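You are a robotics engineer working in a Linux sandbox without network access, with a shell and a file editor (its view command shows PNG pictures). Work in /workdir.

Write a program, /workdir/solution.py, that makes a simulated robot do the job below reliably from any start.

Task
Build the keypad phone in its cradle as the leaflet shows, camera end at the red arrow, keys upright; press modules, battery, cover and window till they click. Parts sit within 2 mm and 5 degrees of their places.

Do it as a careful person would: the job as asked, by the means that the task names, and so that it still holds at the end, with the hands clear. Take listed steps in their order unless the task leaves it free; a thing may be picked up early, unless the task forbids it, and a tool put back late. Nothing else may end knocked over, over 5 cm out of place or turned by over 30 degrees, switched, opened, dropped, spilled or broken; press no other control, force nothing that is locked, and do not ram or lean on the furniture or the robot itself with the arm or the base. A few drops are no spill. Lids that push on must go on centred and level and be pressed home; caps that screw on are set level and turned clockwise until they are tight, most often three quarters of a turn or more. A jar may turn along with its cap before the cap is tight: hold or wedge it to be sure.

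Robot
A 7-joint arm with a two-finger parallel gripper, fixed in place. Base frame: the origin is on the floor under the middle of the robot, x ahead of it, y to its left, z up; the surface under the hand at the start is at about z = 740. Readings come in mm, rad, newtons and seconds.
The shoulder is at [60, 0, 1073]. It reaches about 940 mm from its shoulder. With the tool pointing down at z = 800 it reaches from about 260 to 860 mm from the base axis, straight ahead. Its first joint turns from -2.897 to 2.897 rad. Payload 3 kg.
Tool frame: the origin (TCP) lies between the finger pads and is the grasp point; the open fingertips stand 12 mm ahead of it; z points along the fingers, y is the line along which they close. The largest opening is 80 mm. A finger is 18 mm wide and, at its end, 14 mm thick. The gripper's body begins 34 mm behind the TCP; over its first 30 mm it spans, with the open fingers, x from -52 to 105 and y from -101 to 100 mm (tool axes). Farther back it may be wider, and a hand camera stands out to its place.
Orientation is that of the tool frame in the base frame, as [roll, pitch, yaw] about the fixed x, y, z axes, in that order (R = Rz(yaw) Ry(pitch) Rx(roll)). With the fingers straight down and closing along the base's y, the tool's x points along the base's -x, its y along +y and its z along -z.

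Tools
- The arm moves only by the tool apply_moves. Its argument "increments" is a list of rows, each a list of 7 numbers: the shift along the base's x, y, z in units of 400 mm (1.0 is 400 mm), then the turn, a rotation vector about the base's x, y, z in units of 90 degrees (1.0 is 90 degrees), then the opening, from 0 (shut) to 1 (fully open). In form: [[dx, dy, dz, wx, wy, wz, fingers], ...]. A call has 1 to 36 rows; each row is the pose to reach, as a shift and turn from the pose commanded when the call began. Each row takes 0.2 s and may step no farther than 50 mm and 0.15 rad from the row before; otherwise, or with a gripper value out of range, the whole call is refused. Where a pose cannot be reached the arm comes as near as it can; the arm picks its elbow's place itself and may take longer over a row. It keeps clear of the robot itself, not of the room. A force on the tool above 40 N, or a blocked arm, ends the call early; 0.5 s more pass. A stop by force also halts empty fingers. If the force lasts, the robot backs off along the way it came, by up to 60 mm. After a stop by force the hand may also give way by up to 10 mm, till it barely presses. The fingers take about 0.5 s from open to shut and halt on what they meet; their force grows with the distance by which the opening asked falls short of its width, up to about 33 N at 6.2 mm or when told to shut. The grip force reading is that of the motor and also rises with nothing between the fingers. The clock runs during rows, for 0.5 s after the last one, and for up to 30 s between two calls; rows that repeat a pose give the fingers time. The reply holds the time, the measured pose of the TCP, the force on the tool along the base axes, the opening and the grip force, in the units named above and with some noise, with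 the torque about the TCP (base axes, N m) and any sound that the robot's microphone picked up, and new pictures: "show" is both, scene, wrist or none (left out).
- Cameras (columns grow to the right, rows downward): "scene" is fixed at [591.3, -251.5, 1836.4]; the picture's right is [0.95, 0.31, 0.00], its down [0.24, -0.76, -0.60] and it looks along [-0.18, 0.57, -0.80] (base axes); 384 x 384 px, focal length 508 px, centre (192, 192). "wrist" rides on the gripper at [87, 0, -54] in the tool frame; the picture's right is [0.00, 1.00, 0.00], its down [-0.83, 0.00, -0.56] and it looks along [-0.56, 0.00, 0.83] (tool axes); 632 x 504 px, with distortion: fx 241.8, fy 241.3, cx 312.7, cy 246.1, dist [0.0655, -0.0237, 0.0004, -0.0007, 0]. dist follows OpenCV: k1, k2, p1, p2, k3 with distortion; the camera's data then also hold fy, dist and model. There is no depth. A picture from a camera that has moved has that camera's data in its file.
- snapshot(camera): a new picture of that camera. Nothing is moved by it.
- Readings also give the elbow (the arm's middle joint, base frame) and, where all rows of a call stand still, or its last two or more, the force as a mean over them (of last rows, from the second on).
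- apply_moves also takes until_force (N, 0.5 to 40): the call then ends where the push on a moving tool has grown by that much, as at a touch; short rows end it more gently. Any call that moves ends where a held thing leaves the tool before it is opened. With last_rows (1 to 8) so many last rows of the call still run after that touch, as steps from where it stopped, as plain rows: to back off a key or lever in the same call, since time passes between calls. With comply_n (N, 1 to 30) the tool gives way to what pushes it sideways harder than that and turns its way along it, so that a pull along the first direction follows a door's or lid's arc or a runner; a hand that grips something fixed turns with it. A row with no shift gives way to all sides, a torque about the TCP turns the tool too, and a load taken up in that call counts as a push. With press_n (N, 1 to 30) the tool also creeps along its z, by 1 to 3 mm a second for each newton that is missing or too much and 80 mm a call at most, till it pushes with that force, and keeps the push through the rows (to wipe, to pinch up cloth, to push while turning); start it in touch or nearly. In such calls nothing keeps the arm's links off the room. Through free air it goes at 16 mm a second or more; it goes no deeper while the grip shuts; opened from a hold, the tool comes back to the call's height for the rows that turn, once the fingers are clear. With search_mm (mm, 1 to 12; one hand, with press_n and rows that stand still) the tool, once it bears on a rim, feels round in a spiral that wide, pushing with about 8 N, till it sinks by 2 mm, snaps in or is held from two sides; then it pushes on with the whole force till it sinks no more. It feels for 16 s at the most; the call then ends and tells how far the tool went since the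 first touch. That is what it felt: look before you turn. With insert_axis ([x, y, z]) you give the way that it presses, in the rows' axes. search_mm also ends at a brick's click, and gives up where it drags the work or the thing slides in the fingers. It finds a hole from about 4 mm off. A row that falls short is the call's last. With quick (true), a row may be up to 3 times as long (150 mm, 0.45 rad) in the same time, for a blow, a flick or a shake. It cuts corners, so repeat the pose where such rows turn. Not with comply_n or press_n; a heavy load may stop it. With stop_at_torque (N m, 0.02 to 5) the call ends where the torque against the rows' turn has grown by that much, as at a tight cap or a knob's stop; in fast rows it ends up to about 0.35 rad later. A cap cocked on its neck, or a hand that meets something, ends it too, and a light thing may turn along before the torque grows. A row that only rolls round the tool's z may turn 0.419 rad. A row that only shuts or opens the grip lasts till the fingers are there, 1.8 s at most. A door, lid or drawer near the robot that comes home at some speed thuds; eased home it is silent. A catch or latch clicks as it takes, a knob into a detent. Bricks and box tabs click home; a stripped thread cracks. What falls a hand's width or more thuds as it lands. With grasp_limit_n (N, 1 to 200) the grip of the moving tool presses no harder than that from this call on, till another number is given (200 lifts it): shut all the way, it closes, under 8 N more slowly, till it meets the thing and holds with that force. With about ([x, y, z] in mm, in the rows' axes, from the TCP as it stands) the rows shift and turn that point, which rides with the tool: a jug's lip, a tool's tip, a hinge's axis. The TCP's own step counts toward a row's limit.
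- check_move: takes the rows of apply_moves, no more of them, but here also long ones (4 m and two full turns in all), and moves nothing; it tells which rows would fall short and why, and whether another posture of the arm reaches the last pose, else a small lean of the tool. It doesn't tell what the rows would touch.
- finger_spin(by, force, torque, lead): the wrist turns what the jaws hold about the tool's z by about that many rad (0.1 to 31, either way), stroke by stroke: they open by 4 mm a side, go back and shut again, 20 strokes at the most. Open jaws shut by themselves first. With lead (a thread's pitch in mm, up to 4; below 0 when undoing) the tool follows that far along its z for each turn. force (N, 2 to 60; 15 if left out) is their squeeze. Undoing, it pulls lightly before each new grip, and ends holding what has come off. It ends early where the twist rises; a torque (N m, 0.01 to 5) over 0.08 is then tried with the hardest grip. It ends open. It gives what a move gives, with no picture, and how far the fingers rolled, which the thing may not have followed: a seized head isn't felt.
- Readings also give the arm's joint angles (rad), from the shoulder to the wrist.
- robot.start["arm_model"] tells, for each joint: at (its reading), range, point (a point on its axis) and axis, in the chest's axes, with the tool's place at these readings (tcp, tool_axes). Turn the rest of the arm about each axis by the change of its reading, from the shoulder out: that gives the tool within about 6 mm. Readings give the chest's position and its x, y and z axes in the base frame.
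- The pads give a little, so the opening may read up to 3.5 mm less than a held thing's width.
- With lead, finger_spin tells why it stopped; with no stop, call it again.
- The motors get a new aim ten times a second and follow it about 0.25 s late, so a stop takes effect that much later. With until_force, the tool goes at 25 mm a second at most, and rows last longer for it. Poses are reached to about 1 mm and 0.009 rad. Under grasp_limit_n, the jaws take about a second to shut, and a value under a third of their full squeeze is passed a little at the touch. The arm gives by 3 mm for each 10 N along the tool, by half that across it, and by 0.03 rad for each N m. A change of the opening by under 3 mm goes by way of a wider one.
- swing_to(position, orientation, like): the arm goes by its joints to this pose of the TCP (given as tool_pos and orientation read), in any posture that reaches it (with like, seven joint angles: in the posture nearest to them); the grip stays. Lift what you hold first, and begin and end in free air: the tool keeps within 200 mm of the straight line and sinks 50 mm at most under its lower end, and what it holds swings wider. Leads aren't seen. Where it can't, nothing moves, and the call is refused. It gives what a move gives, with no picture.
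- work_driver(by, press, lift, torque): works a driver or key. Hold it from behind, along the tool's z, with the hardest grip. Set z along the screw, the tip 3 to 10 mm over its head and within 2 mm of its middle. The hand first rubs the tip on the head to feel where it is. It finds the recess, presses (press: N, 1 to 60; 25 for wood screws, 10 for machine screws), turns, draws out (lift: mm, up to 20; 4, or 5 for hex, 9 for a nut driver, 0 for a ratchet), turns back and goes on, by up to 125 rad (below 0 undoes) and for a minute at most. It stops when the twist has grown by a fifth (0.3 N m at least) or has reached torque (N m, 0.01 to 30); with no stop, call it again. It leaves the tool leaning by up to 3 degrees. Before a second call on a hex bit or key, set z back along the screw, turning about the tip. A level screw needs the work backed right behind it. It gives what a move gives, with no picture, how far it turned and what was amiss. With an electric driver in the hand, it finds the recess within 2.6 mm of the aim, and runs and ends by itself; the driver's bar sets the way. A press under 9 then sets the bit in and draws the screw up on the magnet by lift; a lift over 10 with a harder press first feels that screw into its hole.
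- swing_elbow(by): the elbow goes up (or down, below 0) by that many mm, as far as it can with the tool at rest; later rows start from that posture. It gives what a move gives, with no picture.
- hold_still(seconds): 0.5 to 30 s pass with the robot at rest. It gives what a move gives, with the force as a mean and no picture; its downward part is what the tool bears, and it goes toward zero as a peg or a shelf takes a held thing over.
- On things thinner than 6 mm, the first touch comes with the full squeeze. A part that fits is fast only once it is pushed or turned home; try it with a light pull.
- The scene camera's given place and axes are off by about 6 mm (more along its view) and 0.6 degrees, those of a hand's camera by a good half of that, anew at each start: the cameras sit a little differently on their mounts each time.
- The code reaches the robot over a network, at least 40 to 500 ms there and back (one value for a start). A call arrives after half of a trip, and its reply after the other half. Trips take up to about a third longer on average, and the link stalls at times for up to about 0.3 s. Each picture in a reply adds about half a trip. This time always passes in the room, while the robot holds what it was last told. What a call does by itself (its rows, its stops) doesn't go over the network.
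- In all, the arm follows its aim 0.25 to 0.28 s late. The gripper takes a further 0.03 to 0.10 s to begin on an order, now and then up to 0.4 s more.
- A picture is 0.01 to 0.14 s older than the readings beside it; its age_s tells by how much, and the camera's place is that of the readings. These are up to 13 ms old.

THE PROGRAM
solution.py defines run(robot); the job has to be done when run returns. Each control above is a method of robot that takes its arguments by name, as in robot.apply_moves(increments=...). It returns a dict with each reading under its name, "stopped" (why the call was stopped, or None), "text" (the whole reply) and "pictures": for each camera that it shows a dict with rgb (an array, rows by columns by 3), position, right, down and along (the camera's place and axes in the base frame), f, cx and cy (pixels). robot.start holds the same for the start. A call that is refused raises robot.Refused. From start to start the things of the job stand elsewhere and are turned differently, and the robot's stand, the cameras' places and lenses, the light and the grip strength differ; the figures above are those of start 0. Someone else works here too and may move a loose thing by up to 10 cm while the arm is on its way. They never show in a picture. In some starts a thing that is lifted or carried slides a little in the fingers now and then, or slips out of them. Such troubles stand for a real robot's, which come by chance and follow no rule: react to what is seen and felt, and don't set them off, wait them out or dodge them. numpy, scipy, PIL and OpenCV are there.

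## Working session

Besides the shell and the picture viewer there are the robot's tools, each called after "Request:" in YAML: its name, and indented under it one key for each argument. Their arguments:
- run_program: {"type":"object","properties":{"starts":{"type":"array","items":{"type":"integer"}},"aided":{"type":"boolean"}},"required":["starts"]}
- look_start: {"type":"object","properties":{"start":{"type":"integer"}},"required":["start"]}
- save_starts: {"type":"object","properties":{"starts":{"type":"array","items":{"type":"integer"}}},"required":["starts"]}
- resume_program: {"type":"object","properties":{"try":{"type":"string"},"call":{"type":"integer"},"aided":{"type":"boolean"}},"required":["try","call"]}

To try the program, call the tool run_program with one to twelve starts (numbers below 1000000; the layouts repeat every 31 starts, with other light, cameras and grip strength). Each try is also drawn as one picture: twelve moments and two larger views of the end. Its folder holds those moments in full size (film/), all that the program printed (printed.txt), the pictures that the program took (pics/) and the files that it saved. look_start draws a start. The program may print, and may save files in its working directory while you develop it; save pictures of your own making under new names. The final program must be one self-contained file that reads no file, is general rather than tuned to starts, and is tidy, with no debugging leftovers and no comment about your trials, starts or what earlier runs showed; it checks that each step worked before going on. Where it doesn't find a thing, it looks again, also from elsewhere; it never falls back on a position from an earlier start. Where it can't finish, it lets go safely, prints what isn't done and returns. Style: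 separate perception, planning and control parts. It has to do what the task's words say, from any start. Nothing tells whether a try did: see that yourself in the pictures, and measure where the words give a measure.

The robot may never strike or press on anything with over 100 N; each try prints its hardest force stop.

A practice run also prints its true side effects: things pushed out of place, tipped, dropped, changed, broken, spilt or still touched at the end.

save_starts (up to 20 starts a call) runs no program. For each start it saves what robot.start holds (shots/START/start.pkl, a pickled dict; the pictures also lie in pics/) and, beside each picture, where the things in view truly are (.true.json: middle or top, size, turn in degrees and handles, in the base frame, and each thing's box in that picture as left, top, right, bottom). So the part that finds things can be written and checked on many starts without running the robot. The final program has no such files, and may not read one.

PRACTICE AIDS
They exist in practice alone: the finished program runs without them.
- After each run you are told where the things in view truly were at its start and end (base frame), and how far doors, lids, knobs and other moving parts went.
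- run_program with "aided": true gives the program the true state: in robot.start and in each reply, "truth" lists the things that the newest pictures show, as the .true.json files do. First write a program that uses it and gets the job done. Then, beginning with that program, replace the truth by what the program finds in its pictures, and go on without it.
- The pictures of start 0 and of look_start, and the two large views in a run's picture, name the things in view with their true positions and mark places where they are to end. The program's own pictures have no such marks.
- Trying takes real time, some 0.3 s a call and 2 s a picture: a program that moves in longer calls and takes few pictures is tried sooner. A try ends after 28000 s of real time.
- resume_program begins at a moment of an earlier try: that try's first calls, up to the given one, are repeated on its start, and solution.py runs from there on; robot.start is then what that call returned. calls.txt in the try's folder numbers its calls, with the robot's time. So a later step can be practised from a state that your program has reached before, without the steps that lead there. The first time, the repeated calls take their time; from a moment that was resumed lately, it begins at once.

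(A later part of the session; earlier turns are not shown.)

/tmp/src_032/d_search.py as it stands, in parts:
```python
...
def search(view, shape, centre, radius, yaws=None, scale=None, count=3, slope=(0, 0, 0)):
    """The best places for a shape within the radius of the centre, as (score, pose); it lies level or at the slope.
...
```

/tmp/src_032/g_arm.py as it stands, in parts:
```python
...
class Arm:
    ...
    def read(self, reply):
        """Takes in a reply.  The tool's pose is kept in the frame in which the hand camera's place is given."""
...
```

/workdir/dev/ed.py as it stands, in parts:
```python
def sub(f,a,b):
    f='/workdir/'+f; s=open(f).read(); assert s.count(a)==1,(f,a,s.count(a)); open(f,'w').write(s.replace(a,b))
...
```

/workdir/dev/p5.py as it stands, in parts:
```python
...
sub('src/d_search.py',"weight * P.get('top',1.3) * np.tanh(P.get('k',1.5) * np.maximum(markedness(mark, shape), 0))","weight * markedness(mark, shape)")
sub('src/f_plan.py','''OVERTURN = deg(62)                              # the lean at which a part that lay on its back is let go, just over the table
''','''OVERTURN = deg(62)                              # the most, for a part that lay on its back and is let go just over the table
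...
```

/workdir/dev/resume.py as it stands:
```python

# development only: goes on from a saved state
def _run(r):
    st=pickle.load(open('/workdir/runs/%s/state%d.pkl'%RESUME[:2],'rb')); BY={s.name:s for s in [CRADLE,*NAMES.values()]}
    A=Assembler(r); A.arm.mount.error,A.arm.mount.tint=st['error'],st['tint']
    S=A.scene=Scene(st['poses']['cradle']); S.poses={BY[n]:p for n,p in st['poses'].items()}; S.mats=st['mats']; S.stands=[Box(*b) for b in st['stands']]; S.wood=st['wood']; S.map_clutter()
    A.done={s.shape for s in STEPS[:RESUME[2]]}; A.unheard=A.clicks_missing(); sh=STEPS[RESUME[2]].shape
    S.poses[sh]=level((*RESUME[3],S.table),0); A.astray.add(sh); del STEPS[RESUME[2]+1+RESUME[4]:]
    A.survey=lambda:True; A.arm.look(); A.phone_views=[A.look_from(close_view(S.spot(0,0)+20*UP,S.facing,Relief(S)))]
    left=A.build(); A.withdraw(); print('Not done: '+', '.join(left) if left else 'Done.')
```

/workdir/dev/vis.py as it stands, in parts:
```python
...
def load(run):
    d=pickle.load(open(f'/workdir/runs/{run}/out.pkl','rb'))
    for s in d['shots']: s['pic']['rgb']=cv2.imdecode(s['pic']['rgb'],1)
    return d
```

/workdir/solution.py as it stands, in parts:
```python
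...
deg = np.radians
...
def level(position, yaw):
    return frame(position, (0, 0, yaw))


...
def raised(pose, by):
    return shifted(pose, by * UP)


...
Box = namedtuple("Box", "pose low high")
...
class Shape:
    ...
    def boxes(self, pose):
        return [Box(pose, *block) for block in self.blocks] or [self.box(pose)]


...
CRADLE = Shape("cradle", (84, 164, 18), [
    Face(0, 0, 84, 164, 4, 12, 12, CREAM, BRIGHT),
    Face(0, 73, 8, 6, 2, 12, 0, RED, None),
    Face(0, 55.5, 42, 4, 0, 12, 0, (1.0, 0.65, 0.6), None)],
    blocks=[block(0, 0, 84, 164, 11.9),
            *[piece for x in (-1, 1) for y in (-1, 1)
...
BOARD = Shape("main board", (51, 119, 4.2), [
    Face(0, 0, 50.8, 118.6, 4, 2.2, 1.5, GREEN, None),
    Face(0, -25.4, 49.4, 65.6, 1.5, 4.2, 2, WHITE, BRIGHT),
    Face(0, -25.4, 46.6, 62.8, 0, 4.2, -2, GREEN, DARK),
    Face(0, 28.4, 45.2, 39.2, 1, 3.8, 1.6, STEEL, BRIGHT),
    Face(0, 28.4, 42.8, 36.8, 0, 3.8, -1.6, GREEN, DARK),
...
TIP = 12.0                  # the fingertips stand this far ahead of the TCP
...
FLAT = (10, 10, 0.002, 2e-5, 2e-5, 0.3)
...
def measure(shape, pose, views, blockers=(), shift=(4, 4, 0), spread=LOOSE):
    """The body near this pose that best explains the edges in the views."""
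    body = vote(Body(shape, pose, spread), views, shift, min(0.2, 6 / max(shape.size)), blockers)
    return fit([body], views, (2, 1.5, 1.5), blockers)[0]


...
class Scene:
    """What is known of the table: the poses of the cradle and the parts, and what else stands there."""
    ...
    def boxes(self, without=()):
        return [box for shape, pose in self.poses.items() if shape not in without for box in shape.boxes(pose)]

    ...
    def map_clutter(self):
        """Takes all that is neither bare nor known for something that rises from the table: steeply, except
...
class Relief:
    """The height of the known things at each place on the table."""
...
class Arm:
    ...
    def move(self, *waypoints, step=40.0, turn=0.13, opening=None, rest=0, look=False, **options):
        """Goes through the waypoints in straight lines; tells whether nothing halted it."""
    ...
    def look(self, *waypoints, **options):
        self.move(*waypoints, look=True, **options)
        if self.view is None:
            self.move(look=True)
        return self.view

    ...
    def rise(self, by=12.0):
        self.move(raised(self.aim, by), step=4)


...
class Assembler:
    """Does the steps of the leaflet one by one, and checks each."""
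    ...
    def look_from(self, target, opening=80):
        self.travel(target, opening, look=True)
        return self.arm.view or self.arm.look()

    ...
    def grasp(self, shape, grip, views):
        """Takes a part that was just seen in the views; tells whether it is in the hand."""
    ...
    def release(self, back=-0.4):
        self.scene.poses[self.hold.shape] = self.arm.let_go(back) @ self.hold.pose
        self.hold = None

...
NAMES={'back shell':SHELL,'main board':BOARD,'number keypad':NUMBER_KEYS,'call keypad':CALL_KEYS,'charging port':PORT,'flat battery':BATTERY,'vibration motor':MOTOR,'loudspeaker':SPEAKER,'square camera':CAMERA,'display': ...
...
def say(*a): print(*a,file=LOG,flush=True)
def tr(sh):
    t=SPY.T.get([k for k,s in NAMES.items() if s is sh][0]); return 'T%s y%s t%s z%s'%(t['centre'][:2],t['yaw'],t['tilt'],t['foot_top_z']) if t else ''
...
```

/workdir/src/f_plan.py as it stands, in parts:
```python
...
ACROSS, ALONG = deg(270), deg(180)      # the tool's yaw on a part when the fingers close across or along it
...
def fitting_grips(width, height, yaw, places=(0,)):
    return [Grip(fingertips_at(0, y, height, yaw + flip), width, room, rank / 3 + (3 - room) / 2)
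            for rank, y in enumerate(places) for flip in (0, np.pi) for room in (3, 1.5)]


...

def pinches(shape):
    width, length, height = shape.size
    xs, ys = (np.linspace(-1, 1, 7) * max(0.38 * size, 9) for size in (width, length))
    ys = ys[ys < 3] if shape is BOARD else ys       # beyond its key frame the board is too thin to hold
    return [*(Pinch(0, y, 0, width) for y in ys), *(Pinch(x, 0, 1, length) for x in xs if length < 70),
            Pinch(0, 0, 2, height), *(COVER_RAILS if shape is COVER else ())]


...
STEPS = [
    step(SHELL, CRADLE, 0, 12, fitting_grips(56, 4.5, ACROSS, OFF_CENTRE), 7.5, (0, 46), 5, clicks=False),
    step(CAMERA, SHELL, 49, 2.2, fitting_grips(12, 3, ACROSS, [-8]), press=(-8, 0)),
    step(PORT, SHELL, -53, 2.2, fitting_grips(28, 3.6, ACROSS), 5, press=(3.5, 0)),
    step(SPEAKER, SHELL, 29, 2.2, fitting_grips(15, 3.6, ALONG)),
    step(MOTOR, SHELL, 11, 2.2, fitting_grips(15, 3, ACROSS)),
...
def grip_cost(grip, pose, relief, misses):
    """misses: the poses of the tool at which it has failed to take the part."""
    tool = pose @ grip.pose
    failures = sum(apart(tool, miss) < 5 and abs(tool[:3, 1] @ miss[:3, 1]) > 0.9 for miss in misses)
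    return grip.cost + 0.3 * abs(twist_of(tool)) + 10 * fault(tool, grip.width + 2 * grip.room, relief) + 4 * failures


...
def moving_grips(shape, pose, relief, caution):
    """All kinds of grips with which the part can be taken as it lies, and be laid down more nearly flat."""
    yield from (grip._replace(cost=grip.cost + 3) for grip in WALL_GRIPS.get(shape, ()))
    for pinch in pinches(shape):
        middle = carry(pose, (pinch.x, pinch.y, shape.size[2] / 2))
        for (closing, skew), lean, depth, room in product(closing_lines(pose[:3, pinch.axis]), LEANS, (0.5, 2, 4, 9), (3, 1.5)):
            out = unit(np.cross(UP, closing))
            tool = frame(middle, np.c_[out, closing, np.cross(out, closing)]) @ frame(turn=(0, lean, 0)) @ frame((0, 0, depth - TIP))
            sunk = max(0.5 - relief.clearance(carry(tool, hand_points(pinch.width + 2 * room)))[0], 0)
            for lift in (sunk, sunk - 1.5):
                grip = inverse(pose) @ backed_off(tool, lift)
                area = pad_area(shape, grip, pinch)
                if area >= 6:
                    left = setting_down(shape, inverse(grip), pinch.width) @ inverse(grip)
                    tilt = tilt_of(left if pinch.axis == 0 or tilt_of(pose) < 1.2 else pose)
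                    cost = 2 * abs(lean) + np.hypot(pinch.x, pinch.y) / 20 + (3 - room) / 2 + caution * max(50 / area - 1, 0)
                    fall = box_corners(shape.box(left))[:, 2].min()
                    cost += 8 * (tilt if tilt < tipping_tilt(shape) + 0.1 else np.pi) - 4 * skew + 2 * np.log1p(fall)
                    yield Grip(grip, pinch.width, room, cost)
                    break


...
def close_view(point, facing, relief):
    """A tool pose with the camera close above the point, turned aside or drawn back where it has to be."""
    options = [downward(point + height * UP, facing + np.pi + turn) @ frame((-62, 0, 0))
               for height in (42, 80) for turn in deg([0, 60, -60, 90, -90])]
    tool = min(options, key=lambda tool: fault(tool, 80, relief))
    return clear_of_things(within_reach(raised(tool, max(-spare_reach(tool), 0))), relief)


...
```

```bash
cd /workdir && head -c 1500 runs/033_start7/calls.txt; echo; for n in 149 150 151 232 233 234 235; do grep -E "^ *$n\b" runs/033_start7/calls.txt | cut -c1-330; done; sed -n '/^228/,/^237/p' runs/033_start7/log.txt | cut -c1-200; for k in 4 7 11; do echo == $k; grep -B4 -E "grasp False" runs/033_start$k/log.txt | grep -E "#|reach_down|grasp" | cut -c1-170 | head -30; done
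```

```text
1 2.4 s apply_moves
2 5.6 s apply_moves
3 8.5 s apply_moves
4 11.1 s apply_moves
5 15.3 s apply_moves
6 17.0 s apply_moves
7 21.6 s apply_moves
8 24.5 s apply_moves
9 25.8 s apply_moves
10 29.0 s apply_moves
11 30.4 s apply_moves
12 32.5 s apply_moves
13 46.6 s apply_moves
14 51.1 s apply_moves
15 52.3 s apply_moves
16 53.5 s apply_moves
17 55.7 s apply_moves
18 62.9 s apply_moves
19 64.1 s apply_moves
20 65.2 s apply_moves
21 66.4 s apply_moves
22 67.6 s apply_moves
23 68.7 s apply_moves
24 69.9 s apply_moves
25 71.1 s apply_moves
26 72.3 s apply_moves
27 73.4 s apply_moves
28 74.6 s apply_moves
29 76.0 s apply_moves
30 77.1 s apply_moves
31 82.9 s apply_moves
32 87.7 s apply_moves
33 93.4 s apply_moves
34 95.8 s apply_moves
35 97.3 s apply_moves
36 98.4 s apply_moves
37 99.4 s apply_moves
38 100.3 s apply_moves
39 101.3 s apply_moves
40 102.3 s apply_moves
41 104.5 s apply_moves
42 106.3 s apply_moves
43 107.8 s apply_moves
44 110.0 s apply_moves
45 114.0 s apply_moves
46 118.8 s apply_moves
47 123.4 s apply_moves
48 127.2 s apply_moves
49 130.8 s apply_moves
50 136.0 s apply_moves
51 141.2 s apply_moves
52 151.2 s apply_moves
53 152.5 s apply_moves
54 153.7 s apply_moves
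55 155.8 s apply_moves
56 158.2 s apply_moves
57 159.8 s apply_moves
58 162.0 s apply_moves
59 166.2 s apply_moves
60 171.0 s apply_moves
61 175.9 s apply_moves
62 179.4 s apply_moves
63 183.3 s apply_moves
64 188.5 s apply_moves
65 193.7 s apply_moves
66 204.7 s apply_moves
67 206.9 s apply_moves
68 208.1
149 360.9 s apply_moves
150 363.1 s apply_moves
151 364.3 s apply_moves
232 637.5 s apply_moves
233 638.5 s apply_moves
234 639.4 s apply_moves
235 640.7 s apply_moves
228/99 examine main board (488.5 507.1 760.1 y-45.0 t0.0) 4v -> (487.9 506.8 762.6 y-43.6 t8.0) m0.94 r0.94 T[488.0, 507.0] y-44.0 t8 z[756.0, 772.0]
228/99 track_down (487.9 506.8 762.6 y-43.6 t8.0)
228/99 choose_grip at(0 8 2.6) yaw-0 lean0 room3.0 False w4 cost3.0 fault0.0
   #235 stopped in row 1: the force on the tool passed its limit at 40 N (the readings are from after the stop); the commanded pose is now the measured one
237/101 grasp False (488.0 506.9 762.5 y-43.7 t7.9) gap1.9
== 4
24/16 grasp False (256.5 804.8 744.0 y-33.5 t5.6) gap3.3
169/67 grasp False (307.8 739.0 754.2 y-40.6 t0.0) gap1.8
   #180 stopped in row 4: the held thing left the tool; the commanded pose is now the measured one
182/76 grasp False (308.3 739.7 754.2 y-40.5 t0.0) gap31.5
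202/88 grasp False (342.7 709.2 745.2 y-40.9 t0.0) gap4.0
215/95 grasp False (342.4 709.0 745.2 y-40.9 t0.0) gap2.0
238/109 grasp False (351.4 702.3 745.2 y-42.8 t0.0) gap4.0
282/128 grasp False (419.9 569.5 750.1 y-44.9 t21.6) gap3.7
293/135 grasp False (420.3 570.8 748.5 y-41.5 t16.0) gap4.7
313/147 grasp False (421.1 583.4 746.8 y-44.9 t14.4) gap3.6
327/156 grasp False (418.6 587.6 740.2 y-44.0 t0.0) gap4.0
351/168 grasp False (437.8 609.7 740.2 y-44.6 t0.0) gap2.2
365/175 grasp False (439.3 610.6 740.2 y-44.7 t0.0) gap4.1
== 7
153/55 grasp False (335.7 673.3 754.3 y-49.3 t0.0) gap3.7
202/82 grasp False (482.8 492.3 761.5 y-44.9 t7.4) gap4.0
214/89 grasp False (483.3 493.3 761.5 y-44.8 t7.3) gap4.1
   #235 stopped in row 1: the force on the tool passed its limit at 40 N (the readings are from after the stop); the commanded pose is now the measured one
237/101 grasp False (488.0 506.9 762.5 y-43.7 t7.9) gap1.9
251/110 grasp False (487.3 506.3 762.5 y-42.3 t7.7) gap1.8
272/122 grasp False (499.6 515.8 762.7 y-40.8 t8.7) gap3.4
283/129 grasp False (499.5 516.8 762.8 y-40.7 t9.0) gap1.8
== 11
20/11 grasp False (454.8 699.5 745.3 y-45.1 t0.0) gap3.0
   #63 out of reach, approached as far as the arm can: row 8 (row 8: the arm is stretched; short by 3.0 mm and 0.052 rad)
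   #64 out of reach, approached as far as the arm can: row 3 (row 3: the arm is stretched; short by 4.0 mm and 0.052 rad)
64/33 reach_down False [51.53 21.95 -81.37 | 1.6 -2.9 2360.3] f-0.3
65/33 grasp False (377.2 777.7 754.3 y-45.1 t0.0) gap10.7
115/54 grasp False (488.6 637.7 749.3 y-45.1 t21.6) gap4.0
138/66 grasp False (426.4 574.6 749.5 y-45.2 t21.8) gap4.1
   #150 stopped in row 1: the force on the tool passed its limit at 40 N (the readings are from after the stop); the commanded pose is now the measured one
153/73 grasp False (427.2 574.7 749.7 y-45.1 t22.1) gap2.2
176/87 grasp False (410.2 560.0 749.3 y-44.8 t21.3) gap2.1
188/94 grasp False (411.1 559.8 749.6 y-44.5 t21.6) gap4.1
```

```bash
cd /workdir/dev && export OMP_NUM_THREADS=1 OPENBLAS_NUM_THREADS=1 && cat v1.py; python v1.py 033_start4 66 67 87 88 94 95 115 116 127 128 15 16
```

```text
from lib import *
run=sys.argv[1]; ims=[]
for n in map(int,sys.argv[2:]):
    v=pic(run,n); im=v.rgb.copy(); cv2.putText(im,str(n),(5,25),0,0.8,(255,0,255),2); ims.append(cv2.resize(im,None,fx=0.66,fy=0.66,interpolation=cv2.INTER_AREA))
    print(n,ps(v.tool), 'lean',round(180-np.degrees(tilt_of(v.tool)),1))
save('a',grid(ims,3))Traceback (most recent call last):
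  File "/workdir/dev/v1.py", line 4, in <module>
    v=pic(run,n); im=v.rgb.copy(); cv2.putText(im,str(n),(5,25),0,0.8,(255,0,255),2); ims.append(cv2.resize(im,None,fx=0.66,fy=0.66,interpolation=cv2.INTER_AREA))
  File "/workdir/dev/lib.py", line 33, in pic
    p=json.load(open(f'/workdir/runs/{run}/pics/{n:03d}_wrist.json')); p['rgb']=cv2.imread(f'/workdir/runs/{run}/pics/{n:03d}_wrist.png')[...,::-1].copy()
                ~~~~^^^^^^^^^^^^^^^^^^^^^^^^^^^^^^^^^^^^^^^^^^^^^^^^
FileNotFoundError: [Errno 2] No such file or directory: '/workdir/runs/033_start4/pics/066_wrist.json'
```

```bash
cd /workdir && cp /tmp/src_032/f_plan.py src/f_plan.py && cd dev && python - <<'E'
from ed import *
sub('src/f_plan.py','''def pinches(shape):''','''# Over the length of its key frame, the board can be lifted where there is no room for the fingers beside it.
BOARD_FRAME_GRIPS = fitting_grips(68, 2.6, ALONG, [-24.2])


def pinches(shape):''')
sub('src/f_plan.py','''    for pinch in pinches(shape):
        middle''','''    if shape is BOARD:
        yield from (grip._replace(cost=grip.cost + 4) for grip in BOARD_FRAME_GRIPS)
    for pinch in pinches(shape):
        middle''')
E
cd /workdir; sh build.sh; cat >> solution.py <<'E'
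CASES=[('032_start4',134,6,(410,578),0),('032_start5',106,6,(445,622),0),('033_start11',108,6,(488,638),0)]
E
sed 's/^def _run(r):/def _run(r):\n    T=[t for t in r.start["truth"] if t["name"]=="main board"][0]["centre"]; RESUME=min(CASES,key=lambda c:np.hypot(c[3][0]-T[0],c[3][1]-T[1]))/' dev/resume.py >> solution.py; tail -12 solution.py | head -5
```

```text
CASES=[('032_start4',134,6,(410,578),0),('032_start5',106,6,(445,622),0),('033_start11',108,6,(488,638),0)]

# development only: goes on from a saved state
def _run(r):
    T=[t for t in r.start["truth"] if t["name"]=="main board"][0]["centre"]; RESUME=min(CASES,key=lambda c:np.hypot(c[3][0]-T[0],c[3][1]-T[1]))
```

Request:
resume_program:
  try: "032_start4"
  call: 134
  aided: true

```text
start 4: the program ran to its end; ended at 1324 s after 248 calls; force stops 0; side effects: none; picture: runs/034_start4/film.png
truly, at the start (base frame, mm): back shell middle [257.0, 806.0, 750.0], turned -34.0 degrees; main board middle [309.0, 740.0, 756.0], turned -41.0 degrees; number keypad middle [415.0, 353.0, 758.0], turned -50.0 degrees; call keypad middle [476.0, 280.0, 758.0], turned -50.0 degrees; charging port middle [212.0, 573.0, 756.0], turned -41.0 degrees; flat battery middle [288.0, 547.0, 757.0], turned -41.0 degrees; loudspeaker middle [251.0, 618.0, 756.0], turned -41.0 degrees; display middle [528.0, 343.0, 757.0], turned -50.0 degrees; earpiece middle [569.0, 293.0, 757.0], turned -50.0 degrees; front cover middle [540.0, 504.0, 749.0], turned 134.0 degrees; screen window middle [617.0, 391.0, 755.0], turned -50.0 degrees; parts board middle [531.0, 362.0, 747.0], turned -50.0 degrees; parts board middle [293.0, 655.0, 747.0], turned -41.0 degrees
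truly, at the end (base frame, mm): back shell middle [453.0, 523.0, 758.0], turned -45.0 degrees; main board middle [453.0, 523.0, 761.0], turned -45.0 degrees; number keypad middle [415.0, 353.0, 758.0], turned -50.0 degrees; call keypad middle [476.0, 280.0, 758.0], turned -50.0 degrees; charging port middle [211.0, 574.0, 756.0], turned -41.0 degrees; flat battery middle [288.0, 547.0, 757.0], turned -41.0 degrees; vibration motor middle [158.0, 619.0, 756.0], turned -41.0 degrees; loudspeaker middle [250.0, 619.0, 756.0], turned -41.0 degrees; square camera middle [197.0, 665.0, 756.0], turned -41.0 degrees; display middle [528.0, 343.0, 757.0], turned -50.0 degrees; earpiece middle [569.0, 293.0, 757.0], turned -50.0 degrees; front cover middle [540.0, 504.0, 749.0], turned 134.0 degrees; screen window middle [617.0, 391.0, 755.0], turned -50.0 degrees; parts board middle [531.0, 362.0, 747.0], turned -50.0 degrees; parts board middle [292.0, 655.0, 747.0], turned -41.0 degrees; leaflet middle [668.0, 707.0, 873.0], turned -45.0 degrees
truly, parts that move: light switch rocker turns from -7 (shut) to 7 (open) degrees: 7 at the start, 7 to 7 on the way, 7 at the end
Done.
```

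Request:
resume_program:
  try: "032_start5"
  call: 106
  aided: true

```text
start 5: the program ran to its end; ended at 1243 s after 226 calls; force stops 0; side effects: none; picture: runs/035_start5/film.png
truly, at the start (base frame, mm): back shell middle [415.0, 703.0, 751.0], turned -44.0 degrees; main board middle [336.0, 779.0, 756.0], turned -44.0 degrees; number keypad middle [466.0, 360.0, 758.0], turned -36.0 degrees; call keypad middle [542.0, 305.0, 758.0], turned -36.0 degrees; charging port middle [229.0, 618.0, 756.0], turned -44.0 degrees; flat battery middle [304.0, 588.0, 757.0], turned -44.0 degrees; loudspeaker middle [271.0, 662.0, 756.0], turned -44.0 degrees; display middle [577.0, 378.0, 757.0], turned -36.0 degrees; earpiece middle [630.0, 340.0, 757.0], turned -36.0 degrees; front cover middle [740.0, 397.0, 748.0], turned -40.0 degrees; screen window middle [652.0, 447.0, 755.0], turned -36.0 degrees; parts board middle [576.0, 398.0, 747.0], turned -36.0 degrees
truly, at the end (base frame, mm): back shell middle [488.0, 559.0, 758.0], turned -45.0 degrees; main board middle [519.0, 693.0, 742.0], turned -47.0 degrees; number keypad middle [466.0, 360.0, 758.0], turned -36.0 degrees; call keypad middle [542.0, 305.0, 758.0], turned -36.0 degrees; charging port middle [229.0, 618.0, 756.0], turned -44.0 degrees; flat battery middle [304.0, 588.0, 757.0], turned -44.0 degrees; loudspeaker middle [271.0, 662.0, 756.0], turned -44.0 degrees; square camera middle [220.0, 710.0, 756.0], turned -44.0 degrees; display middle [577.0, 378.0, 757.0], turned -36.0 degrees; earpiece middle [630.0, 340.0, 757.0], turned -36.0 degrees; front cover middle [740.0, 397.0, 748.0], turned -40.0 degrees; screen window middle [652.0, 447.0, 755.0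], turned -36.0 degrees; parts board middle [576.0, 398.0, 747.0], turned -36.0 degrees; parts board middle [314.0, 696.0, 747.0], turned -44.0 degrees; leaflet middle [658.0, 769.0, 873.0], turned -51.0 degrees
Not done: main board
```

Request:
resume_program:
  try: "033_start11"
  call: 108
  aided: true

```text
start 11: the program ran to its end; ended at 506 s after 63 calls; force stops 0; side effects: none; picture: runs/036_start11/film.png
truly, at the start (base frame, mm): back shell middle [454.0, 699.0, 751.0], turned -45.0 degrees; main board middle [377.0, 777.0, 756.0], turned -45.0 degrees; number keypad middle [488.0, 435.0, 758.0], turned -51.0 degrees; call keypad middle [547.0, 361.0, 758.0], turned -51.0 degrees; charging port middle [267.0, 618.0, 756.0], turned -45.0 degrees; flat battery middle [341.0, 586.0, 757.0], turned -45.0 degrees; vibration motor middle [217.0, 668.0, 756.0], turned -45.0 degrees; loudspeaker middle [309.0, 661.0, 756.0], turned -45.0 degrees; square camera middle [260.0, 710.0, 756.0], turned -45.0 degrees; display middle [600.0, 423.0, 757.0], turned -51.0 degrees; front cover middle [603.0, 539.0, 750.0], turned -32.0 degrees; screen window middle [691.0, 469.0, 755.0], turned -51.0 degrees
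truly, at the end (base frame, mm): back shell middle [524.0, 594.0, 758.0], turned -45.0 degrees; main board middle [524.0, 594.0, 761.0], turned -45.0 degrees; number keypad middle [488.0, 435.0, 758.0], turned -51.0 degrees; call keypad middle [547.0, 361.0, 758.0], turned -51.0 degrees; charging port middle [267.0, 618.0, 756.0], turned -45.0 degrees; flat battery middle [341.0, 586.0, 757.0], turned -45.0 degrees; vibration motor middle [217.0, 668.0, 756.0], turned -45.0 degrees; loudspeaker middle [309.0, 661.0, 756.0], turned -45.0 degrees; square camera middle [260.0, 710.0, 756.0], turned -45.0 degrees; display middle [600.0, 423.0, 757.0], turned -51.0 degrees; earpiece middle [640.0, 372.0, 757.0], turned -51.0 degrees; front cover middle [603.0, 539.0, 750.0], turned -32.0 degrees; screen window middle [691.0, 469.0, 755.0], turned -51.0 degrees; parts board middle [604.0, 442.0, 747.0], turned -51.0 degrees; parts board middle [354.0, 694.0, 747.0], turned -45.0 degrees; leaflet middle [660.0, 830.0, 873.0], turned -43.0 degrees
truly, parts that move: light switch rocker turns from -7 (shut) to 7 (open) degrees: 7 at the start, 7 to 7 on the way, 7 at the end
Done.
```

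```bash
cd /workdir; for d in runs/03[4-6]_*; do echo == $d; grep -E "Error|choose_drag|examine|choose_grip|attempt [a-z]+ [a-z]+ |grasp|bring|reach_down|choose_spot|slid|40 N|recognise" $d/log.txt | cut -c1-200 | head -40; done
```

```text
== runs/034_start4
7/7 examine main board (410.0 578.0 749.1 y-45.0 t0.0) 4v -> (409.5 577.7 740.4 y-44.3 t0.3) m0.65 r0.65 T[410.0, 578.0] y-44.0 t0 z[740.0, 744.0]
7/7 choose_grip at(0 -24 2.6) yaw-0 lean0 room3.0 False w68 cost4.0 fault0.0
13/9 grasp False (409.5 577.7 740.1 y-44.2 t0.0) gap3.9
20/16 examine main board (406.1 571.0 749.1 y-45.0 t0.0) 4v -> (403.5 572.2 740.5 y-44.0 t0.1) m0.75 r0.75 T[404.0, 572.0] y-44.0 t0 z[740.0, 744.0]
20/16 choose_grip at(0 -24 2.6) yaw-0 lean0 room3.0 False w68 cost4.0 fault0.0
27/18 grasp False (403.6 572.2 740.1 y-43.8 t0.0) gap1.9
32/23 examine main board (410.3 578.8 749.1 y-45.0 t0.0) 4v -> (410.5 580.1 740.5 y-43.7 t0.1) m0.79 r0.79 T[411.0, 580.0] y-44.0 t0 z[740.0, 744.0]
32/23 choose_grip at(0 -24 2.6) yaw-0 lean0 room3.0 False w68 cost4.0 fault0.0
32/23 choose_drag (410.5 580.1 740.1 y-43.7 t0.0) (410.5 580.1 756.8 y45.0 t180.0) [35.36 35.35  0.  ]
41/28 examine main board (425.9 598.8 749.1 y-45.0 t0.0) 4v -> (427.3 598.3 740.5 y-44.9 t0.1) m0.75 r0.75 T[428.0, 599.0] y-45.0 t0 z[740.0, 744.0]
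41/28 choose_grip at(0 -24 2.6) yaw-0 lean0 room3.0 False w68 cost4.0 fault0.0
48/30 grasp False (427.2 598.4 740.1 y-44.9 t0.0) gap2.0
53/35 examine main board (427.2 598.4 749.1 y-45.0 t0.0) 4v -> (427.7 598.4 740.3 y-45.0 t0.1) m0.72 r0.72 T[429.0, 599.0] y-45.0 t0 z[740.0, 744.0]
53/35 choose_grip at(0 -24 2.6) yaw-0 lean0 room3.0 False w68 cost4.0 fault0.0
60/37 grasp False (427.5 598.4 740.1 y-45.0 t0.0) gap1.8
67/44 examine main board (440.9 615.0 749.1 y-45.0 t0.0) 4v -> (443.3 615.5 740.4 y-45.0 t0.2) m0.68 r0.68 T[444.0, 616.0] y-45.0 t0 z[740.0, 744.0]
67/44 choose_grip at(0 -24 2.6) yaw-0 lean0 room3.0 False w68 cost4.0 fault0.0
67/44 choose_drag (443.3 615.5 740.1 y-45.0 t0.0) (443.3 615.5 756.8 y45.0 t180.0) [23.03 19.23  0.  ]
76/49 examine main board (459.7 628.0 749.1 y-45.0 t0.0) 4v -> (459.3 630.0 740.4 y-44.6 t0.1) m0.62 r0.62 T[460.0, 630.0] y-45.0 t0 z[740.0, 744.0]
76/49 choose_grip at(0 -24 2.6) yaw-0 lean0 room3.0 False w68 cost4.0 fault0.0
83/51 grasp False (459.3 629.9 740.1 y-44.6 t0.0) gap3.8
88/56 examine main board (455.9 626.6 749.1 y-45.0 t0.0) 4v -> (457.0 628.3 740.3 y-44.7 t0.3) m0.83 r0.83 T[458.0, 629.0] y-45.0 t0 z[740.0, 744.0]
88/56 choose_grip at(0 -24 2.6) yaw-0 lean0 room3.0 False w68 cost4.0 fault0.0
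95/58 grasp False (457.0 628.2 740.1 y-44.8 t0.0) gap3.6
100/63 examine main board (477.0 648.2 749.1 y-45.0 t0.0) 4v -> (479.8 651.6 740.3 y-44.6 t0.2) m0.80 r0.80 T[481.0, 652.0] y-45.0 t0 z[740.0, 744.0]
100/63 choose_grip at(0 -24 2.6) yaw-0 lean0 room3.0 False w68 cost4.0 fault0.0
100/63 choose_drag (479.8 651.6 740.1 y-44.6 t0.0) (479.8 651.6 756.8 y-135.0 t180.0) [ -9.77 -11.38   0.  ]
111/70 examine main board (473.4 643.5 749.1 y-45.0 t0.0) 4v -> (474.8 646.3 740.3 y-44.5 t0.1) m0.83 r0.83 T[476.0, 647.0] y-45.0 t0 z[740.0, 744.0]
111/70 choose_grip at(0 -24 2.6) yaw-0 lean0 room3.0 False w68 cost4.0 fault0.0
118/72 grasp False (474.8 646.3 740.1 y-44.5 t0.0) gap3.9
123/77 examine main board (488.1 659.7 749.1 y-45.0 t0.0) 4v -> (489.5 661.3 740.3 y-44.3 t0.2) m0.68 r0.68 T[490.0, 662.0] y-44.0 t0 z[740.0, 744.0]
123/77 choose_grip at(0 -24 2.6) yaw-0 lean0 room3.0 False w68 cost4.0 fault0.4
129/79 grasp False (489.4 661.2 740.1 y-44.3 t0.0) gap1.7
134/84 examine main board (486.1 657.9 749.1 y-45.0 t0.0) 4v -> (489.1 661.2 740.5 y-44.5 t0.1) m0.73 r0.73 T[490.0, 662.0] y-44.0 t0 z[740.0, 744.0]
134/84 choose_grip at(0 -24 2.6) yaw-0 lean0 room3.0 False w68 cost4.0 fault0.4
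134/84 choose_drag (489.1 661.2 740.1 y-44.5 t0.0) (489.1 661.2 756.8 y-135.0 t180.0) [ -9.77 -11.38   0.  ]
143/89 examine main board (482.7 653.1 749.1 y-45.0 t0.0) 4v -> (483.2 655.1 740.4 y-44.6 t0.3) m0.84 r0.84 T[484.0, 656.0] y-45.0 t0 z[740.0, 744.0]
143/89 choose_grip at(0 -24 2.6) yaw-0 lean0 room3.0 False w68 cost4.0 fault0.0
149/91 grasp False (483.2 655.0 740.1 y-44.7 t0.0) gap2.0
156/98 examine main board (486.5 658.3 749.1 y-45.0 t0.0) 4v -> (487.1 659.5 740.5 y-44.8 t0.1) m0.73 r0.73 T[487.0, 660.0] y-45.0 t0 z[740.0, 744.0]
== runs/035_start5
7/7 examine main board (445.0 622.0 749.2 y-45.0 t0.0) 4v -> (445.5 622.8 740.5 y-45.6 t0.3) m0.87 r0.87 T[445.0, 622.0] y-46.0 t0 z[740.0, 744.0]
7/7 choose_grip at(0 -24 2.6) yaw-0 lean0 room3.0 False w68 cost4.0 fault0.0
14/9 grasp False (445.5 622.8 740.2 y-45.6 t0.0) gap1.9
21/16 examine main board (445.5 622.8 749.2 y-45.0 t0.0) 4v -> (448.7 626.4 740.3 y-45.7 t0.1) m0.99 r0.99 T[448.0, 626.0] y-46.0 t0 z[740.0, 744.0]
21/16 choose_grip at(0 -24 2.6) yaw-0 lean0 room3.0 False w68 cost4.0 fault0.0
27/18 grasp False (448.8 626.4 740.2 y-45.7 t0.0) gap3.3
32/23 examine main board (468.8 646.4 749.2 y-45.0 t0.0) 4v -> (472.3 649.9 740.5 y-46.0 t0.1) m0.97 r0.97 T[472.0, 649.0] y-46.0 t0 z[740.0, 744.0]
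32/23 choose_grip at(0 -24 2.6) yaw-0 lean0 room3.0 False w68 cost4.0 fault0.0
32/23 choose_drag (472.3 649.9 740.2 y-46.0 t0.0) (472.3 649.9 756.9 y45.0 t180.0) [13.71  6.09  0.  ]
41/28 examine main board (479.3 652.6 749.2 y-45.0 t0.0) 4v -> (479.5 654.4 740.3 y-46.0 t0.2) m0.99 r0.99 T[479.0, 654.0] y-46.0 t0 z[740.0, 744.0]
41/28 choose_grip at(0 -24 2.6) yaw-0 lean0 room3.0 False w68 cost4.0 fault0.0
48/30 grasp False (479.5 654.5 740.2 y-46.0 t0.0) gap3.1
53/35 examine main board (499.5 674.5 749.2 y-45.0 t0.0) 4v -> (502.7 678.0 740.2 y-46.2 t0.1) m0.96 r0.96 T[502.0, 677.0] y-46.0 t0 z[740.0, 744.0]
53/35 choose_grip at(0 -24 2.6) yaw-0 lean0 room3.0 False w68 cost4.0 fault0.0
63/37 grasp False (502.7 678.0 740.2 y-46.2 t0.0) gap1.8
70/44 examine main board (516.0 688.0 749.2 y-45.0 t0.0) 4v -> (519.0 693.4 740.3 y-47.3 t0.1) m0.99 r0.99 T[519.0, 693.0] y-47.0 t0 z[740.0, 744.0]
70/44 choose_grip at(0 -24 2.6) yaw-0 lean0 room3.0 False w68 cost4.0 fault17.0
70/44 choose_drag None
72/45 reach_down False [0.64 3.58 -31.45 | 3.6 -4.0 1.6] f-0.7
73/45 grasp False (519.0 693.5 740.2 y-47.3 t0.0) gap73.9
78/50 examine main board (515.7 690.1 749.2 y-45.0 t0.0) 4v -> (518.9 693.5 740.2 y-47.3 t0.2) m1.00 r1.00 T[519.0, 693.0] y-47.0 t0 z[740.0, 744.0]
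78/50 choose_grip at(0 -24 2.6) yaw-0 lean0 room3.0 False w68 cost4.0 fault17.0
78/50 choose_drag None
80/51 reach_down False [0.81 4.05 -27.40 | 3.6 -1.0 -1.7] f-0.2
81/51 grasp False (518.9 693.5 740.2 y-47.3 t0.0) gap74.1
86/56 examine main board (515.6 690.1 749.2 y-45.0 t0.0) 4v -> (518.9 693.4 740.3 y-47.3 t0.2) m0.99 r0.99 T[519.0, 693.0] y-47.0 t0 z[740.0, 744.0]
86/56 choose_grip at(0 -24 2.6) yaw-0 lean0 room3.0 False w68 cost4.0 fault17.0
86/56 choose_drag None
88/57 reach_down False [1.49 3.98 -32.19 | 1.6 -0.0 -43.7] f-0.5
89/57 grasp False (519.0 693.4 740.2 y-47.3 t0.0) gap74.2
94/62 examine main board (515.6 690.1 749.2 y-45.0 t0.0) 4v -> (518.9 693.5 740.3 y-47.3 t0.2) m0.99 r0.99 T[519.0, 693.0] y-47.0 t0 z[740.0, 744.0]
94/62 choose_grip at(0 -24 2.6) yaw-0 lean0 room3.0 False w68 cost4.0 fault17.0
94/62 choose_drag None
96/63 reach_down False [0.91 3.72 -29.13 | 3.6 -0.1 -80.7] f-0.2
97/63 grasp False (518.9 693.5 740.2 y-47.3 t0.0) gap73.8
104/70 examine main board (515.6 690.1 749.2 y-45.0 t0.0) 4v -> (518.9 693.4 740.3 y-47.3 t0.2) m0.97 r0.97 T[519.0, 693.0] y-47.0 t0 z[740.0, 744.0]
104/70 choose_grip at(0 -24 2.6) yaw-0 lean0 room3.0 False w68 cost4.0 fault17.0
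104/70 choose_drag None
106/71 reach_down False [1.11 4.03 -28.96 | 1.5 -3.0 -42.0] f0.0
107/71 grasp False (519.0 693.4 740.2 y-47.3 t0.0) gap74.1
== runs/036_start11
7/7 examine main board (488.0 638.0 749.3 y-45.0 t0.0) 4v -> (488.6 637.6 749.4 y-45.1 t21.7) m0.95 r0.95 T[487.0, 638.0] y-45.0 t21 z[740.0, 762.0]
7/7 choose_grip at(0 -24 2.6) yaw-0 lean0 room3.0 False w68 cost4.0 fault0.0
11/9 grasp True (488.5 637.6 749.4 y-45.1 t21.7) gap67.0 m0.66 [-0.47 -0.03 0.54 | 0.0 -2.4 -8.0] free m0.88 [-0.37 -0.11 0.12 | 2.3 -1.9 4.4]
11/9 choose_spot (435.3 657.0 759.3 y-44.5 t179.9)
28/12 recognise main board (451.6 675.7 744.8 y-44.9 t0.1) -> (452.1 676.5 745.3 y-44.3 t0.0) m0.90 T[451.0, 676.0] y-44.0 t0 z[745.0, 749.0]
28/12 choose_grip at(0 -5 2.6) yaw-90 lean0 room3.0 True w49 cost0.0 fault0.0
29/13 grasp False (452.1 676.5 745.3 y-44.3 t0.0) gap55.1
34/18 examine main board (428.7 733.2 749.3 y-45.0 t0.0) 4v -> (428.7 734.7 745.0 y-47.7 t0.2) m0.99 r0.99 T[428.0, 734.0] y-48.0 t0 z[745.0, 749.0]
34/18 choose_grip at(0 -35 2.6) yaw-90 lean0 room3.0 True w49 cost0.7 fault0.0
39/20 grasp True (428.7 734.7 745.3 y-47.7 t0.0) gap48.5 m0.80 [-0.13 -0.27 0.27 | -1.2 0.0 0.2] free m0.82 [-0.01 0.04 -0.03 | 1.9 0.8 0.3]
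40/21 slid_pose 0.00 [0.00 0.00 0.00 | 0.0 -0.0 0.0]
62/23 attempt main board True t=502 cpu=11
```

```bash
cd /workdir && sed -i 's/BOARD_FRAME_GRIPS = fitting_grips(68, 2.6,/BOARD_FRAME_GRIPS = fitting_grips(68, 1.7,/' src/f_plan.py && sh build.sh; cat >> solution.py <<'E'
CASES=[('032_start4',134,6,(410,578),0),('032_start5',106,6,(445,622),0)]
def _run(r):
    T=[t for t in r.start["truth"] if t["name"]=="main board"][0]["centre"]; RESUME=min(CASES,key=lambda c:np.hypot(c[3][0]-T[0],c[3][1]-T[1]))
    st=pickle.load(open('/workdir/runs/%s/state%d.pkl'%RESUME[:2],'rb')); BY={s.name:s for s in [CRADLE,*NAMES.values()]}
    A=Assembler(r); arm=A.arm; arm.mount.error,arm.mount.tint=st['error'],st['tint']
    S=A.scene=Scene(st['poses']['cradle']); S.poses={BY[n]:p for n,p in st['poses'].items()}; S.mats=st['mats']; S.stands=[Box(*b) for b in st['stands']]; S.wood=st['wood']; S.map_clutter()
    arm.look(); step=STEPS[6]
    for k,h in enumerate((1.7,1.7,1.3,2.0)):
        v=A.look_from(close_view(S.poses[BOARD][:3,3],S.facing,Relief(S)))
        t=SPY.T['main board']; S.poses[BOARD]=measure(BOARD,level((*t['centre'][:2],S.table),deg(t['yaw'])),[v],S.boxes(without=[BOARD]),spread=FLAT).pose
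        G=fitting_grips(68,h,ALONG,[-24.2]); g=min(G,key=lambda g:grip_cost(g,S.poses[BOARD],Relief(S,[BOARD]),[])); A.misses=[np.eye(4)]
        ok=A.grasp(BOARD,g,[v]); say('TEST',h,ok,'gap',arm.gap,'force',arm.force,'tip z',arm.tool[2,3]-TIP-S.table)
        if ok:
            here=arm.aim; arm.rise(20); arm.move(look=True); say('TEST lifted gap',arm.gap,tr(BOARD)); arm.move(raised(here,0.5),step=3); A.release()
E
```

```text
(no output)
```

Request:
resume_program:
  try: "032_start5"
  call: 106
  aided: true

```text
start 5: the program ran to its end; ended at 392 s after 46 calls; force stops 0; side effects: none; picture: runs/037_start5/film.png
truly, at the start (base frame, mm): back shell middle [415.0, 703.0, 751.0], turned -44.0 degrees; main board middle [336.0, 779.0, 756.0], turned -44.0 degrees; number keypad middle [466.0, 360.0, 758.0], turned -36.0 degrees; call keypad middle [542.0, 305.0, 758.0], turned -36.0 degrees; charging port middle [229.0, 618.0, 756.0], turned -44.0 degrees; flat battery middle [304.0, 588.0, 757.0], turned -44.0 degrees; loudspeaker middle [271.0, 662.0, 756.0], turned -44.0 degrees; display middle [577.0, 378.0, 757.0], turned -36.0 degrees; earpiece middle [630.0, 340.0, 757.0], turned -36.0 degrees; front cover middle [740.0, 397.0, 748.0], turned -40.0 degrees; screen window middle [652.0, 447.0, 755.0], turned -36.0 degrees; parts board middle [576.0, 398.0, 747.0], turned -36.0 degrees
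truly, at the end (base frame, mm): back shell middle [488.0, 559.0, 758.0], turned -45.0 degrees; main board middle [443.0, 622.0, 742.0], turned -46.0 degrees; number keypad middle [466.0, 360.0, 758.0], turned -36.0 degrees; call keypad middle [542.0, 305.0, 758.0], turned -36.0 degrees; charging port middle [229.0, 618.0, 756.0], turned -44.0 degrees; flat battery middle [304.0, 588.0, 757.0], turned -44.0 degrees; loudspeaker middle [271.0, 662.0, 756.0], turned -44.0 degrees; display middle [577.0, 378.0, 757.0], turned -36.0 degrees; earpiece middle [630.0, 340.0, 757.0], turned -36.0 degrees; front cover middle [740.0, 397.0, 748.0], turned -40.0 degrees; screen window middle [652.0, 447.0, 755.0], turned -36.0 degrees; parts board middle [314.0, 696.0, 747.0], turned -44.0 degrees; parts board middle [576.0, 398.0, 747.0], turned -36.0 degrees; leaflet middle [651.0, 764.0, 873.0], turned -50.0 degrees; black audio lead middle [123.0, 802.0, 742.0]
```

```bash
cd /workdir; cut -c1-220 runs/037_*/log.txt; sed -n '/^156/,$p' runs/034_start4/log.txt | grep -E "choose_drag|examine|choose_grip|grasp" | cut -c1-180
```

```text
6/4 grasp True (445.4 623.2 740.2 y-45.7 t0.0) gap66.9 m0.68 [0.30 -0.09 -0.17 | -0.0 0.8 -12.7] free m0.98 [-0.57 -0.01 0.01 | -3.1 -2.6 10.2]
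TEST 1.7 True gap 66.9 force [0.   0.05 0.22] tip z 1.810994156812626
TEST lifted gap 66.9 T[445.0, 623.0] y-46.0 t0 z[760.0, 764.0]
20/8 grasp True (444.8 623.4 740.2 y-45.6 t0.0) gap67.1 m0.99 [0.21 -0.16 -0.19 | -0.0 3.7 -1.7] free m0.99 [-0.23 0.04 -0.06 | -1.7 -0.9 3.1]
TEST 1.7 True gap 67.1 force [-0.01  0.25  0.11] tip z 1.8604453056944976
TEST lifted gap 67.0 T[445.0, 622.0] y-46.0 t0 z[760.0, 764.0]
31/12 grasp True (444.5 622.6 740.2 y-45.7 t0.0) gap67.0 m0.97 [0.32 -0.18 -0.02 | -0.0 0.4 -3.8] free m0.99 [-0.21 0.06 -0.10 | -0.5 -2.0 0.4]
TEST 1.3 True gap 67.0 force [ 0.15 -0.22  0.15] tip z 1.3513779943717736
TEST lifted gap 67.0 T[444.0, 621.0] y-46.0 t0 z[760.0, 763.0]
41/16 grasp True (443.9 622.5 740.2 y-45.5 t0.0) gap67.1 m0.98 [-0.70 -0.19 0.25 | -0.0 1.0 -1.6] free m0.98 [-0.03 0.07 -0.08 | -3.6 -1.6 2.8]
TEST 2.0 True gap 67.1 force [-0.05  0.   -0.11] tip z 1.6983752953661906
TEST lifted gap 67.1 T[443.0, 622.0] y-46.0 t0 z[760.0, 763.0]
156/98 examine main board (486.5 658.3 749.1 y-45.0 t0.0) 4v -> (487.1 659.5 740.5 y-44.8 t0.1) m0.73 r0.73 T[487.0, 660.0] y-45.0 t0 z[740.0, 744.0]
156/98 choose_grip at(0 -24 2.6) yaw-0 lean0 room3.0 False w68 cost4.0 fault0.4
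162/100 grasp False (486.5 658.8 740.1 y-44.8 t0.0) gap50.3
167/105 examine main board (486.5 658.8 749.1 y-45.0 t0.0) 4v -> (489.4 662.7 740.6 y-45.1 t0.1) m0.80 r0.80 T[490.0, 663.0] y-45.0 t0 z[740.0, 744.0]
167/105 choose_grip at(0 -24 2.6) yaw-0 lean0 room3.0 False w68 cost4.0 fault0.4
167/105 choose_drag (489.4 662.7 740.1 y-45.1 t0.0) (489.4 662.7 756.8 y-135.0 t180.0) [  3.88 -14.49   0.  ]
176/110 examine main board (489.9 654.9 749.1 y-45.0 t0.0) 4v -> (493.0 656.2 740.3 y-48.3 t0.3) m0.72 r0.72 T[494.0, 657.0] y-48.0 t0 z[740.0, 744.0]
176/110 choose_grip at(0 -5 2.6) yaw-90 lean0 room1.5 True w49 cost0.8 fault0.0
183/112 grasp False (493.0 656.3 740.1 y-48.3 t0.0) gap4.6
188/117 examine main board (489.7 656.3 749.1 y-56.3 t0.0) 4v -> (490.0 660.4 740.7 y-51.1 t0.3) m0.75 r0.75 T[491.0, 661.0] y-51.0 t0 z[740.0, 744.0]
188/117 choose_grip at(0 -20 2.6) yaw-90 lean0 room3.0 True w49 cost0.3 fault8.1
188/117 choose_drag (490.0 660.4 740.1 y-51.1 t0.0) (490.0 660.4 756.8 y-135.0 t180.0) [-14.49  -3.88   0.  ]
199/124 examine main board (482.2 659.9 749.1 y-45.0 t0.0) 4v -> (484.3 659.2 740.4 y-48.4 t0.2) m0.85 r0.85 T[485.0, 660.0] y-48.0 t0 z[740.0, 744.0]
199/124 choose_grip at(0 -24 2.6) yaw-0 lean0 room3.0 False w68 cost4.0 fault0.4
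206/126 grasp False (484.2 659.1 740.1 y-48.4 t0.0) gap48.2
211/131 examine main board (487.5 662.4 749.1 y-45.0 t0.0) 4v -> (490.4 663.6 740.4 y-48.4 t0.2) m0.81 r0.81 T[491.0, 664.0] y-48.0 t0 z[740.0, 744.0]
211/131 choose_grip at(0 -24 2.6) yaw-0 lean0 room3.0 False w68 cost4.0 fault7.4
211/131 choose_drag (490.4 663.6 740.1 y-48.4 t0.0) (490.4 663.6 756.8 y-135.0 t180.0) [  4.97 -14.15   0.  ]
220/136 examine main board (492.1 652.8 749.1 y-45.0 t0.0) 4v -> (494.7 655.2 740.5 y-50.9 t0.4) m0.81 r0.81 T[495.0, 656.0] y-51.0 t0 z[740.0, 744.0]
220/136 choose_grip at(0 -5 2.6) yaw-90 lean0 room1.5 True w49 cost0.8 fault0.0
224/138 grasp True (494.8 655.2 740.1 y-50.9 t0.0) gap48.4 m0.62 [-0.38 0.04 0.10 | -1.9 -0.0 -2.6] free m1.00 [-0.04 0.30 0.17 | -0.9 -5.8 -0.1]
```

```bash
cd /workdir && python - <<'E'
import glob,re,collections
C=collections.defaultdict(collections.Counter); Z=[]
for f in sorted(glob.glob('runs/0[0-3]*/log.txt')):
    L=open(f).read().split('\n'); name=None
    for i,l in enumerate(L):
        m=re.search(r'(recognise|examine) ([a-z ]+) \(',l)
        if m: name=m.group(2)
        if 'choose_grip' in l: g=l
        if ' grasp ' in l and name and 'g' in dir() and re.search(r'lean0 room\S+ True',g):
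            ok='grasp True' in l; nxt=' '.join(L[i+1:i+5]).split('attempt')[0]
            if 'STRESS' in nxt: C[name]['stress']+=1; continue
            k='fail' if not ok else 'drop' if 'bring FAILED' in nxt else 'ok'
            C[name][k]+=1
            if name=='main board':
                z=re.search(r'm\S+ \[(\S+) (\S+) (\S+) \|',l); Z.append((k,float(z.group(3)) if z else None,f.split('/')[1],re.search(r'gap(\S+)',l).group(1)))
for k,v in C.items(): print(k,dict(v))
print([z for z in Z if z[0]!='ok'])
import numpy as np; print(np.percentile([z[1] for z in Z if z[0]=='ok'],[0,5,50,95,100]))
E
grep -h "main board" runs/028*/log.txt runs/027*/log.txt 2>/dev/null | grep -o "z\[[^]]*\]" | sort | uniq -c | sort -rn | head; ls shots | head -3; python - <<'E'
import json,glob
for f in glob.glob('/workdir/shots/*/pics/*wrist.true.json')[:1]+glob.glob('/workdir/shots/*/pics/*scene.true.json')[:1]:
    d=json.load(open(f)); 
    for t in (d if isinstance(d,list) else d.get('things',d)):
        if 'board' in str(t)[:60]: print(t)
E
```

```text
back shell {'ok': 74, 'drop': 4, 'stress': 16, 'fail': 1}
camera {'ok': 65, 'drop': 2, 'stress': 3}
charging port {'ok': 67, 'fail': 4, 'drop': 2, 'stress': 5}
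loudspeaker {'ok': 68, 'fail': 6, 'drop': 3, 'stress': 2}
vibration motor {'ok': 78, 'drop': 2, 'fail': 6, 'stress': 4}
battery {'ok': 64, 'drop': 9, 'stress': 5}
main board {'ok': 67, 'drop': 5, 'fail': 12, 'stress': 38}
earpiece {'ok': 61, 'fail': 13, 'stress': 3}
display {'ok': 56, 'drop': 3, 'stress': 7}
call keypad {'ok': 56, 'stress': 4}
number keypad {'ok': 63, 'drop': 1, 'stress': 7}
front cover {'ok': 59, 'drop': 1, 'fail': 6, 'stress': 4}
screen window {'ok': 47, 'drop': 4, 'stress': 4}
[('drop', -0.15, '019_start1', '48.3'), ('fail', None, '019_start3', '2.0'), ('drop', -0.09, '019_start3', '48.5'), ('drop', 0.46, '023_start20', '48.3'), ('drop', 0.43, '024_start6', '48.2'), ('fail', None, '026_start65', '19.5'), ('fail', None, '028_start15', '2.0'), ('drop', -0.48, '031_start73', '48.6'), ('fail', None, '032_start1', '2.1'), ('fail', None, '032_start4', '3.7'), ('fail', None, '033_start11', '10.7'), ('fail', None, '033_start4', '1.8'), ('fail', None, '033_start4', '31.5'), ('fail', None, '033_start5', '10.0'), ('fail', None, '033_start7', '3.7'), ('fail', None, '034_start4', '4.6'), ('fail', None, '036_start11', '55.1')]
[-0.82  -0.364  0.06   0.424  0.6  ]
     13 z[745.0, 754.0]
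      7 z[754.0, 758.0]
      7 z[745.0, 749.0]
      1 z[745.0, 758.0]
0
1
10
{'name': 'main board', 'centre': [345.0, 746.0, 756.0], 'size': [51.0, 119.0, 4.0], 'yaw': -38.0, 'tilt': 0, 'foot_top_z': [754.0, 758.0]}
{'name': 'parts board', 'centre': [577.0, 406.0, 747.0], 'size': [220.0, 300.0, 14.0], 'yaw': -58.0, 'tilt': 0, 'foot_top_z': [740.0, 754.0], 'box': [286, 105, 507, 331]}
{'name': 'main board', 'centre': [345.0, 746.0, 756.0], 'size': [51.0, 119.0, 4.0], 'yaw': -38.0, 'tilt': 0, 'foot_top_z': [754.0, 758.0], 'box': [36, 242, 94, 279]}
{'name': 'parts board', 'centre': [577.0, 406.0, 747.0], 'size': [220.0, 300.0, 14.0], 'yaw': -58.0, 'tilt': 0, 'foot_top_z': [740.0, 754.0], 'box': [122, 115, 257, 216]}
```

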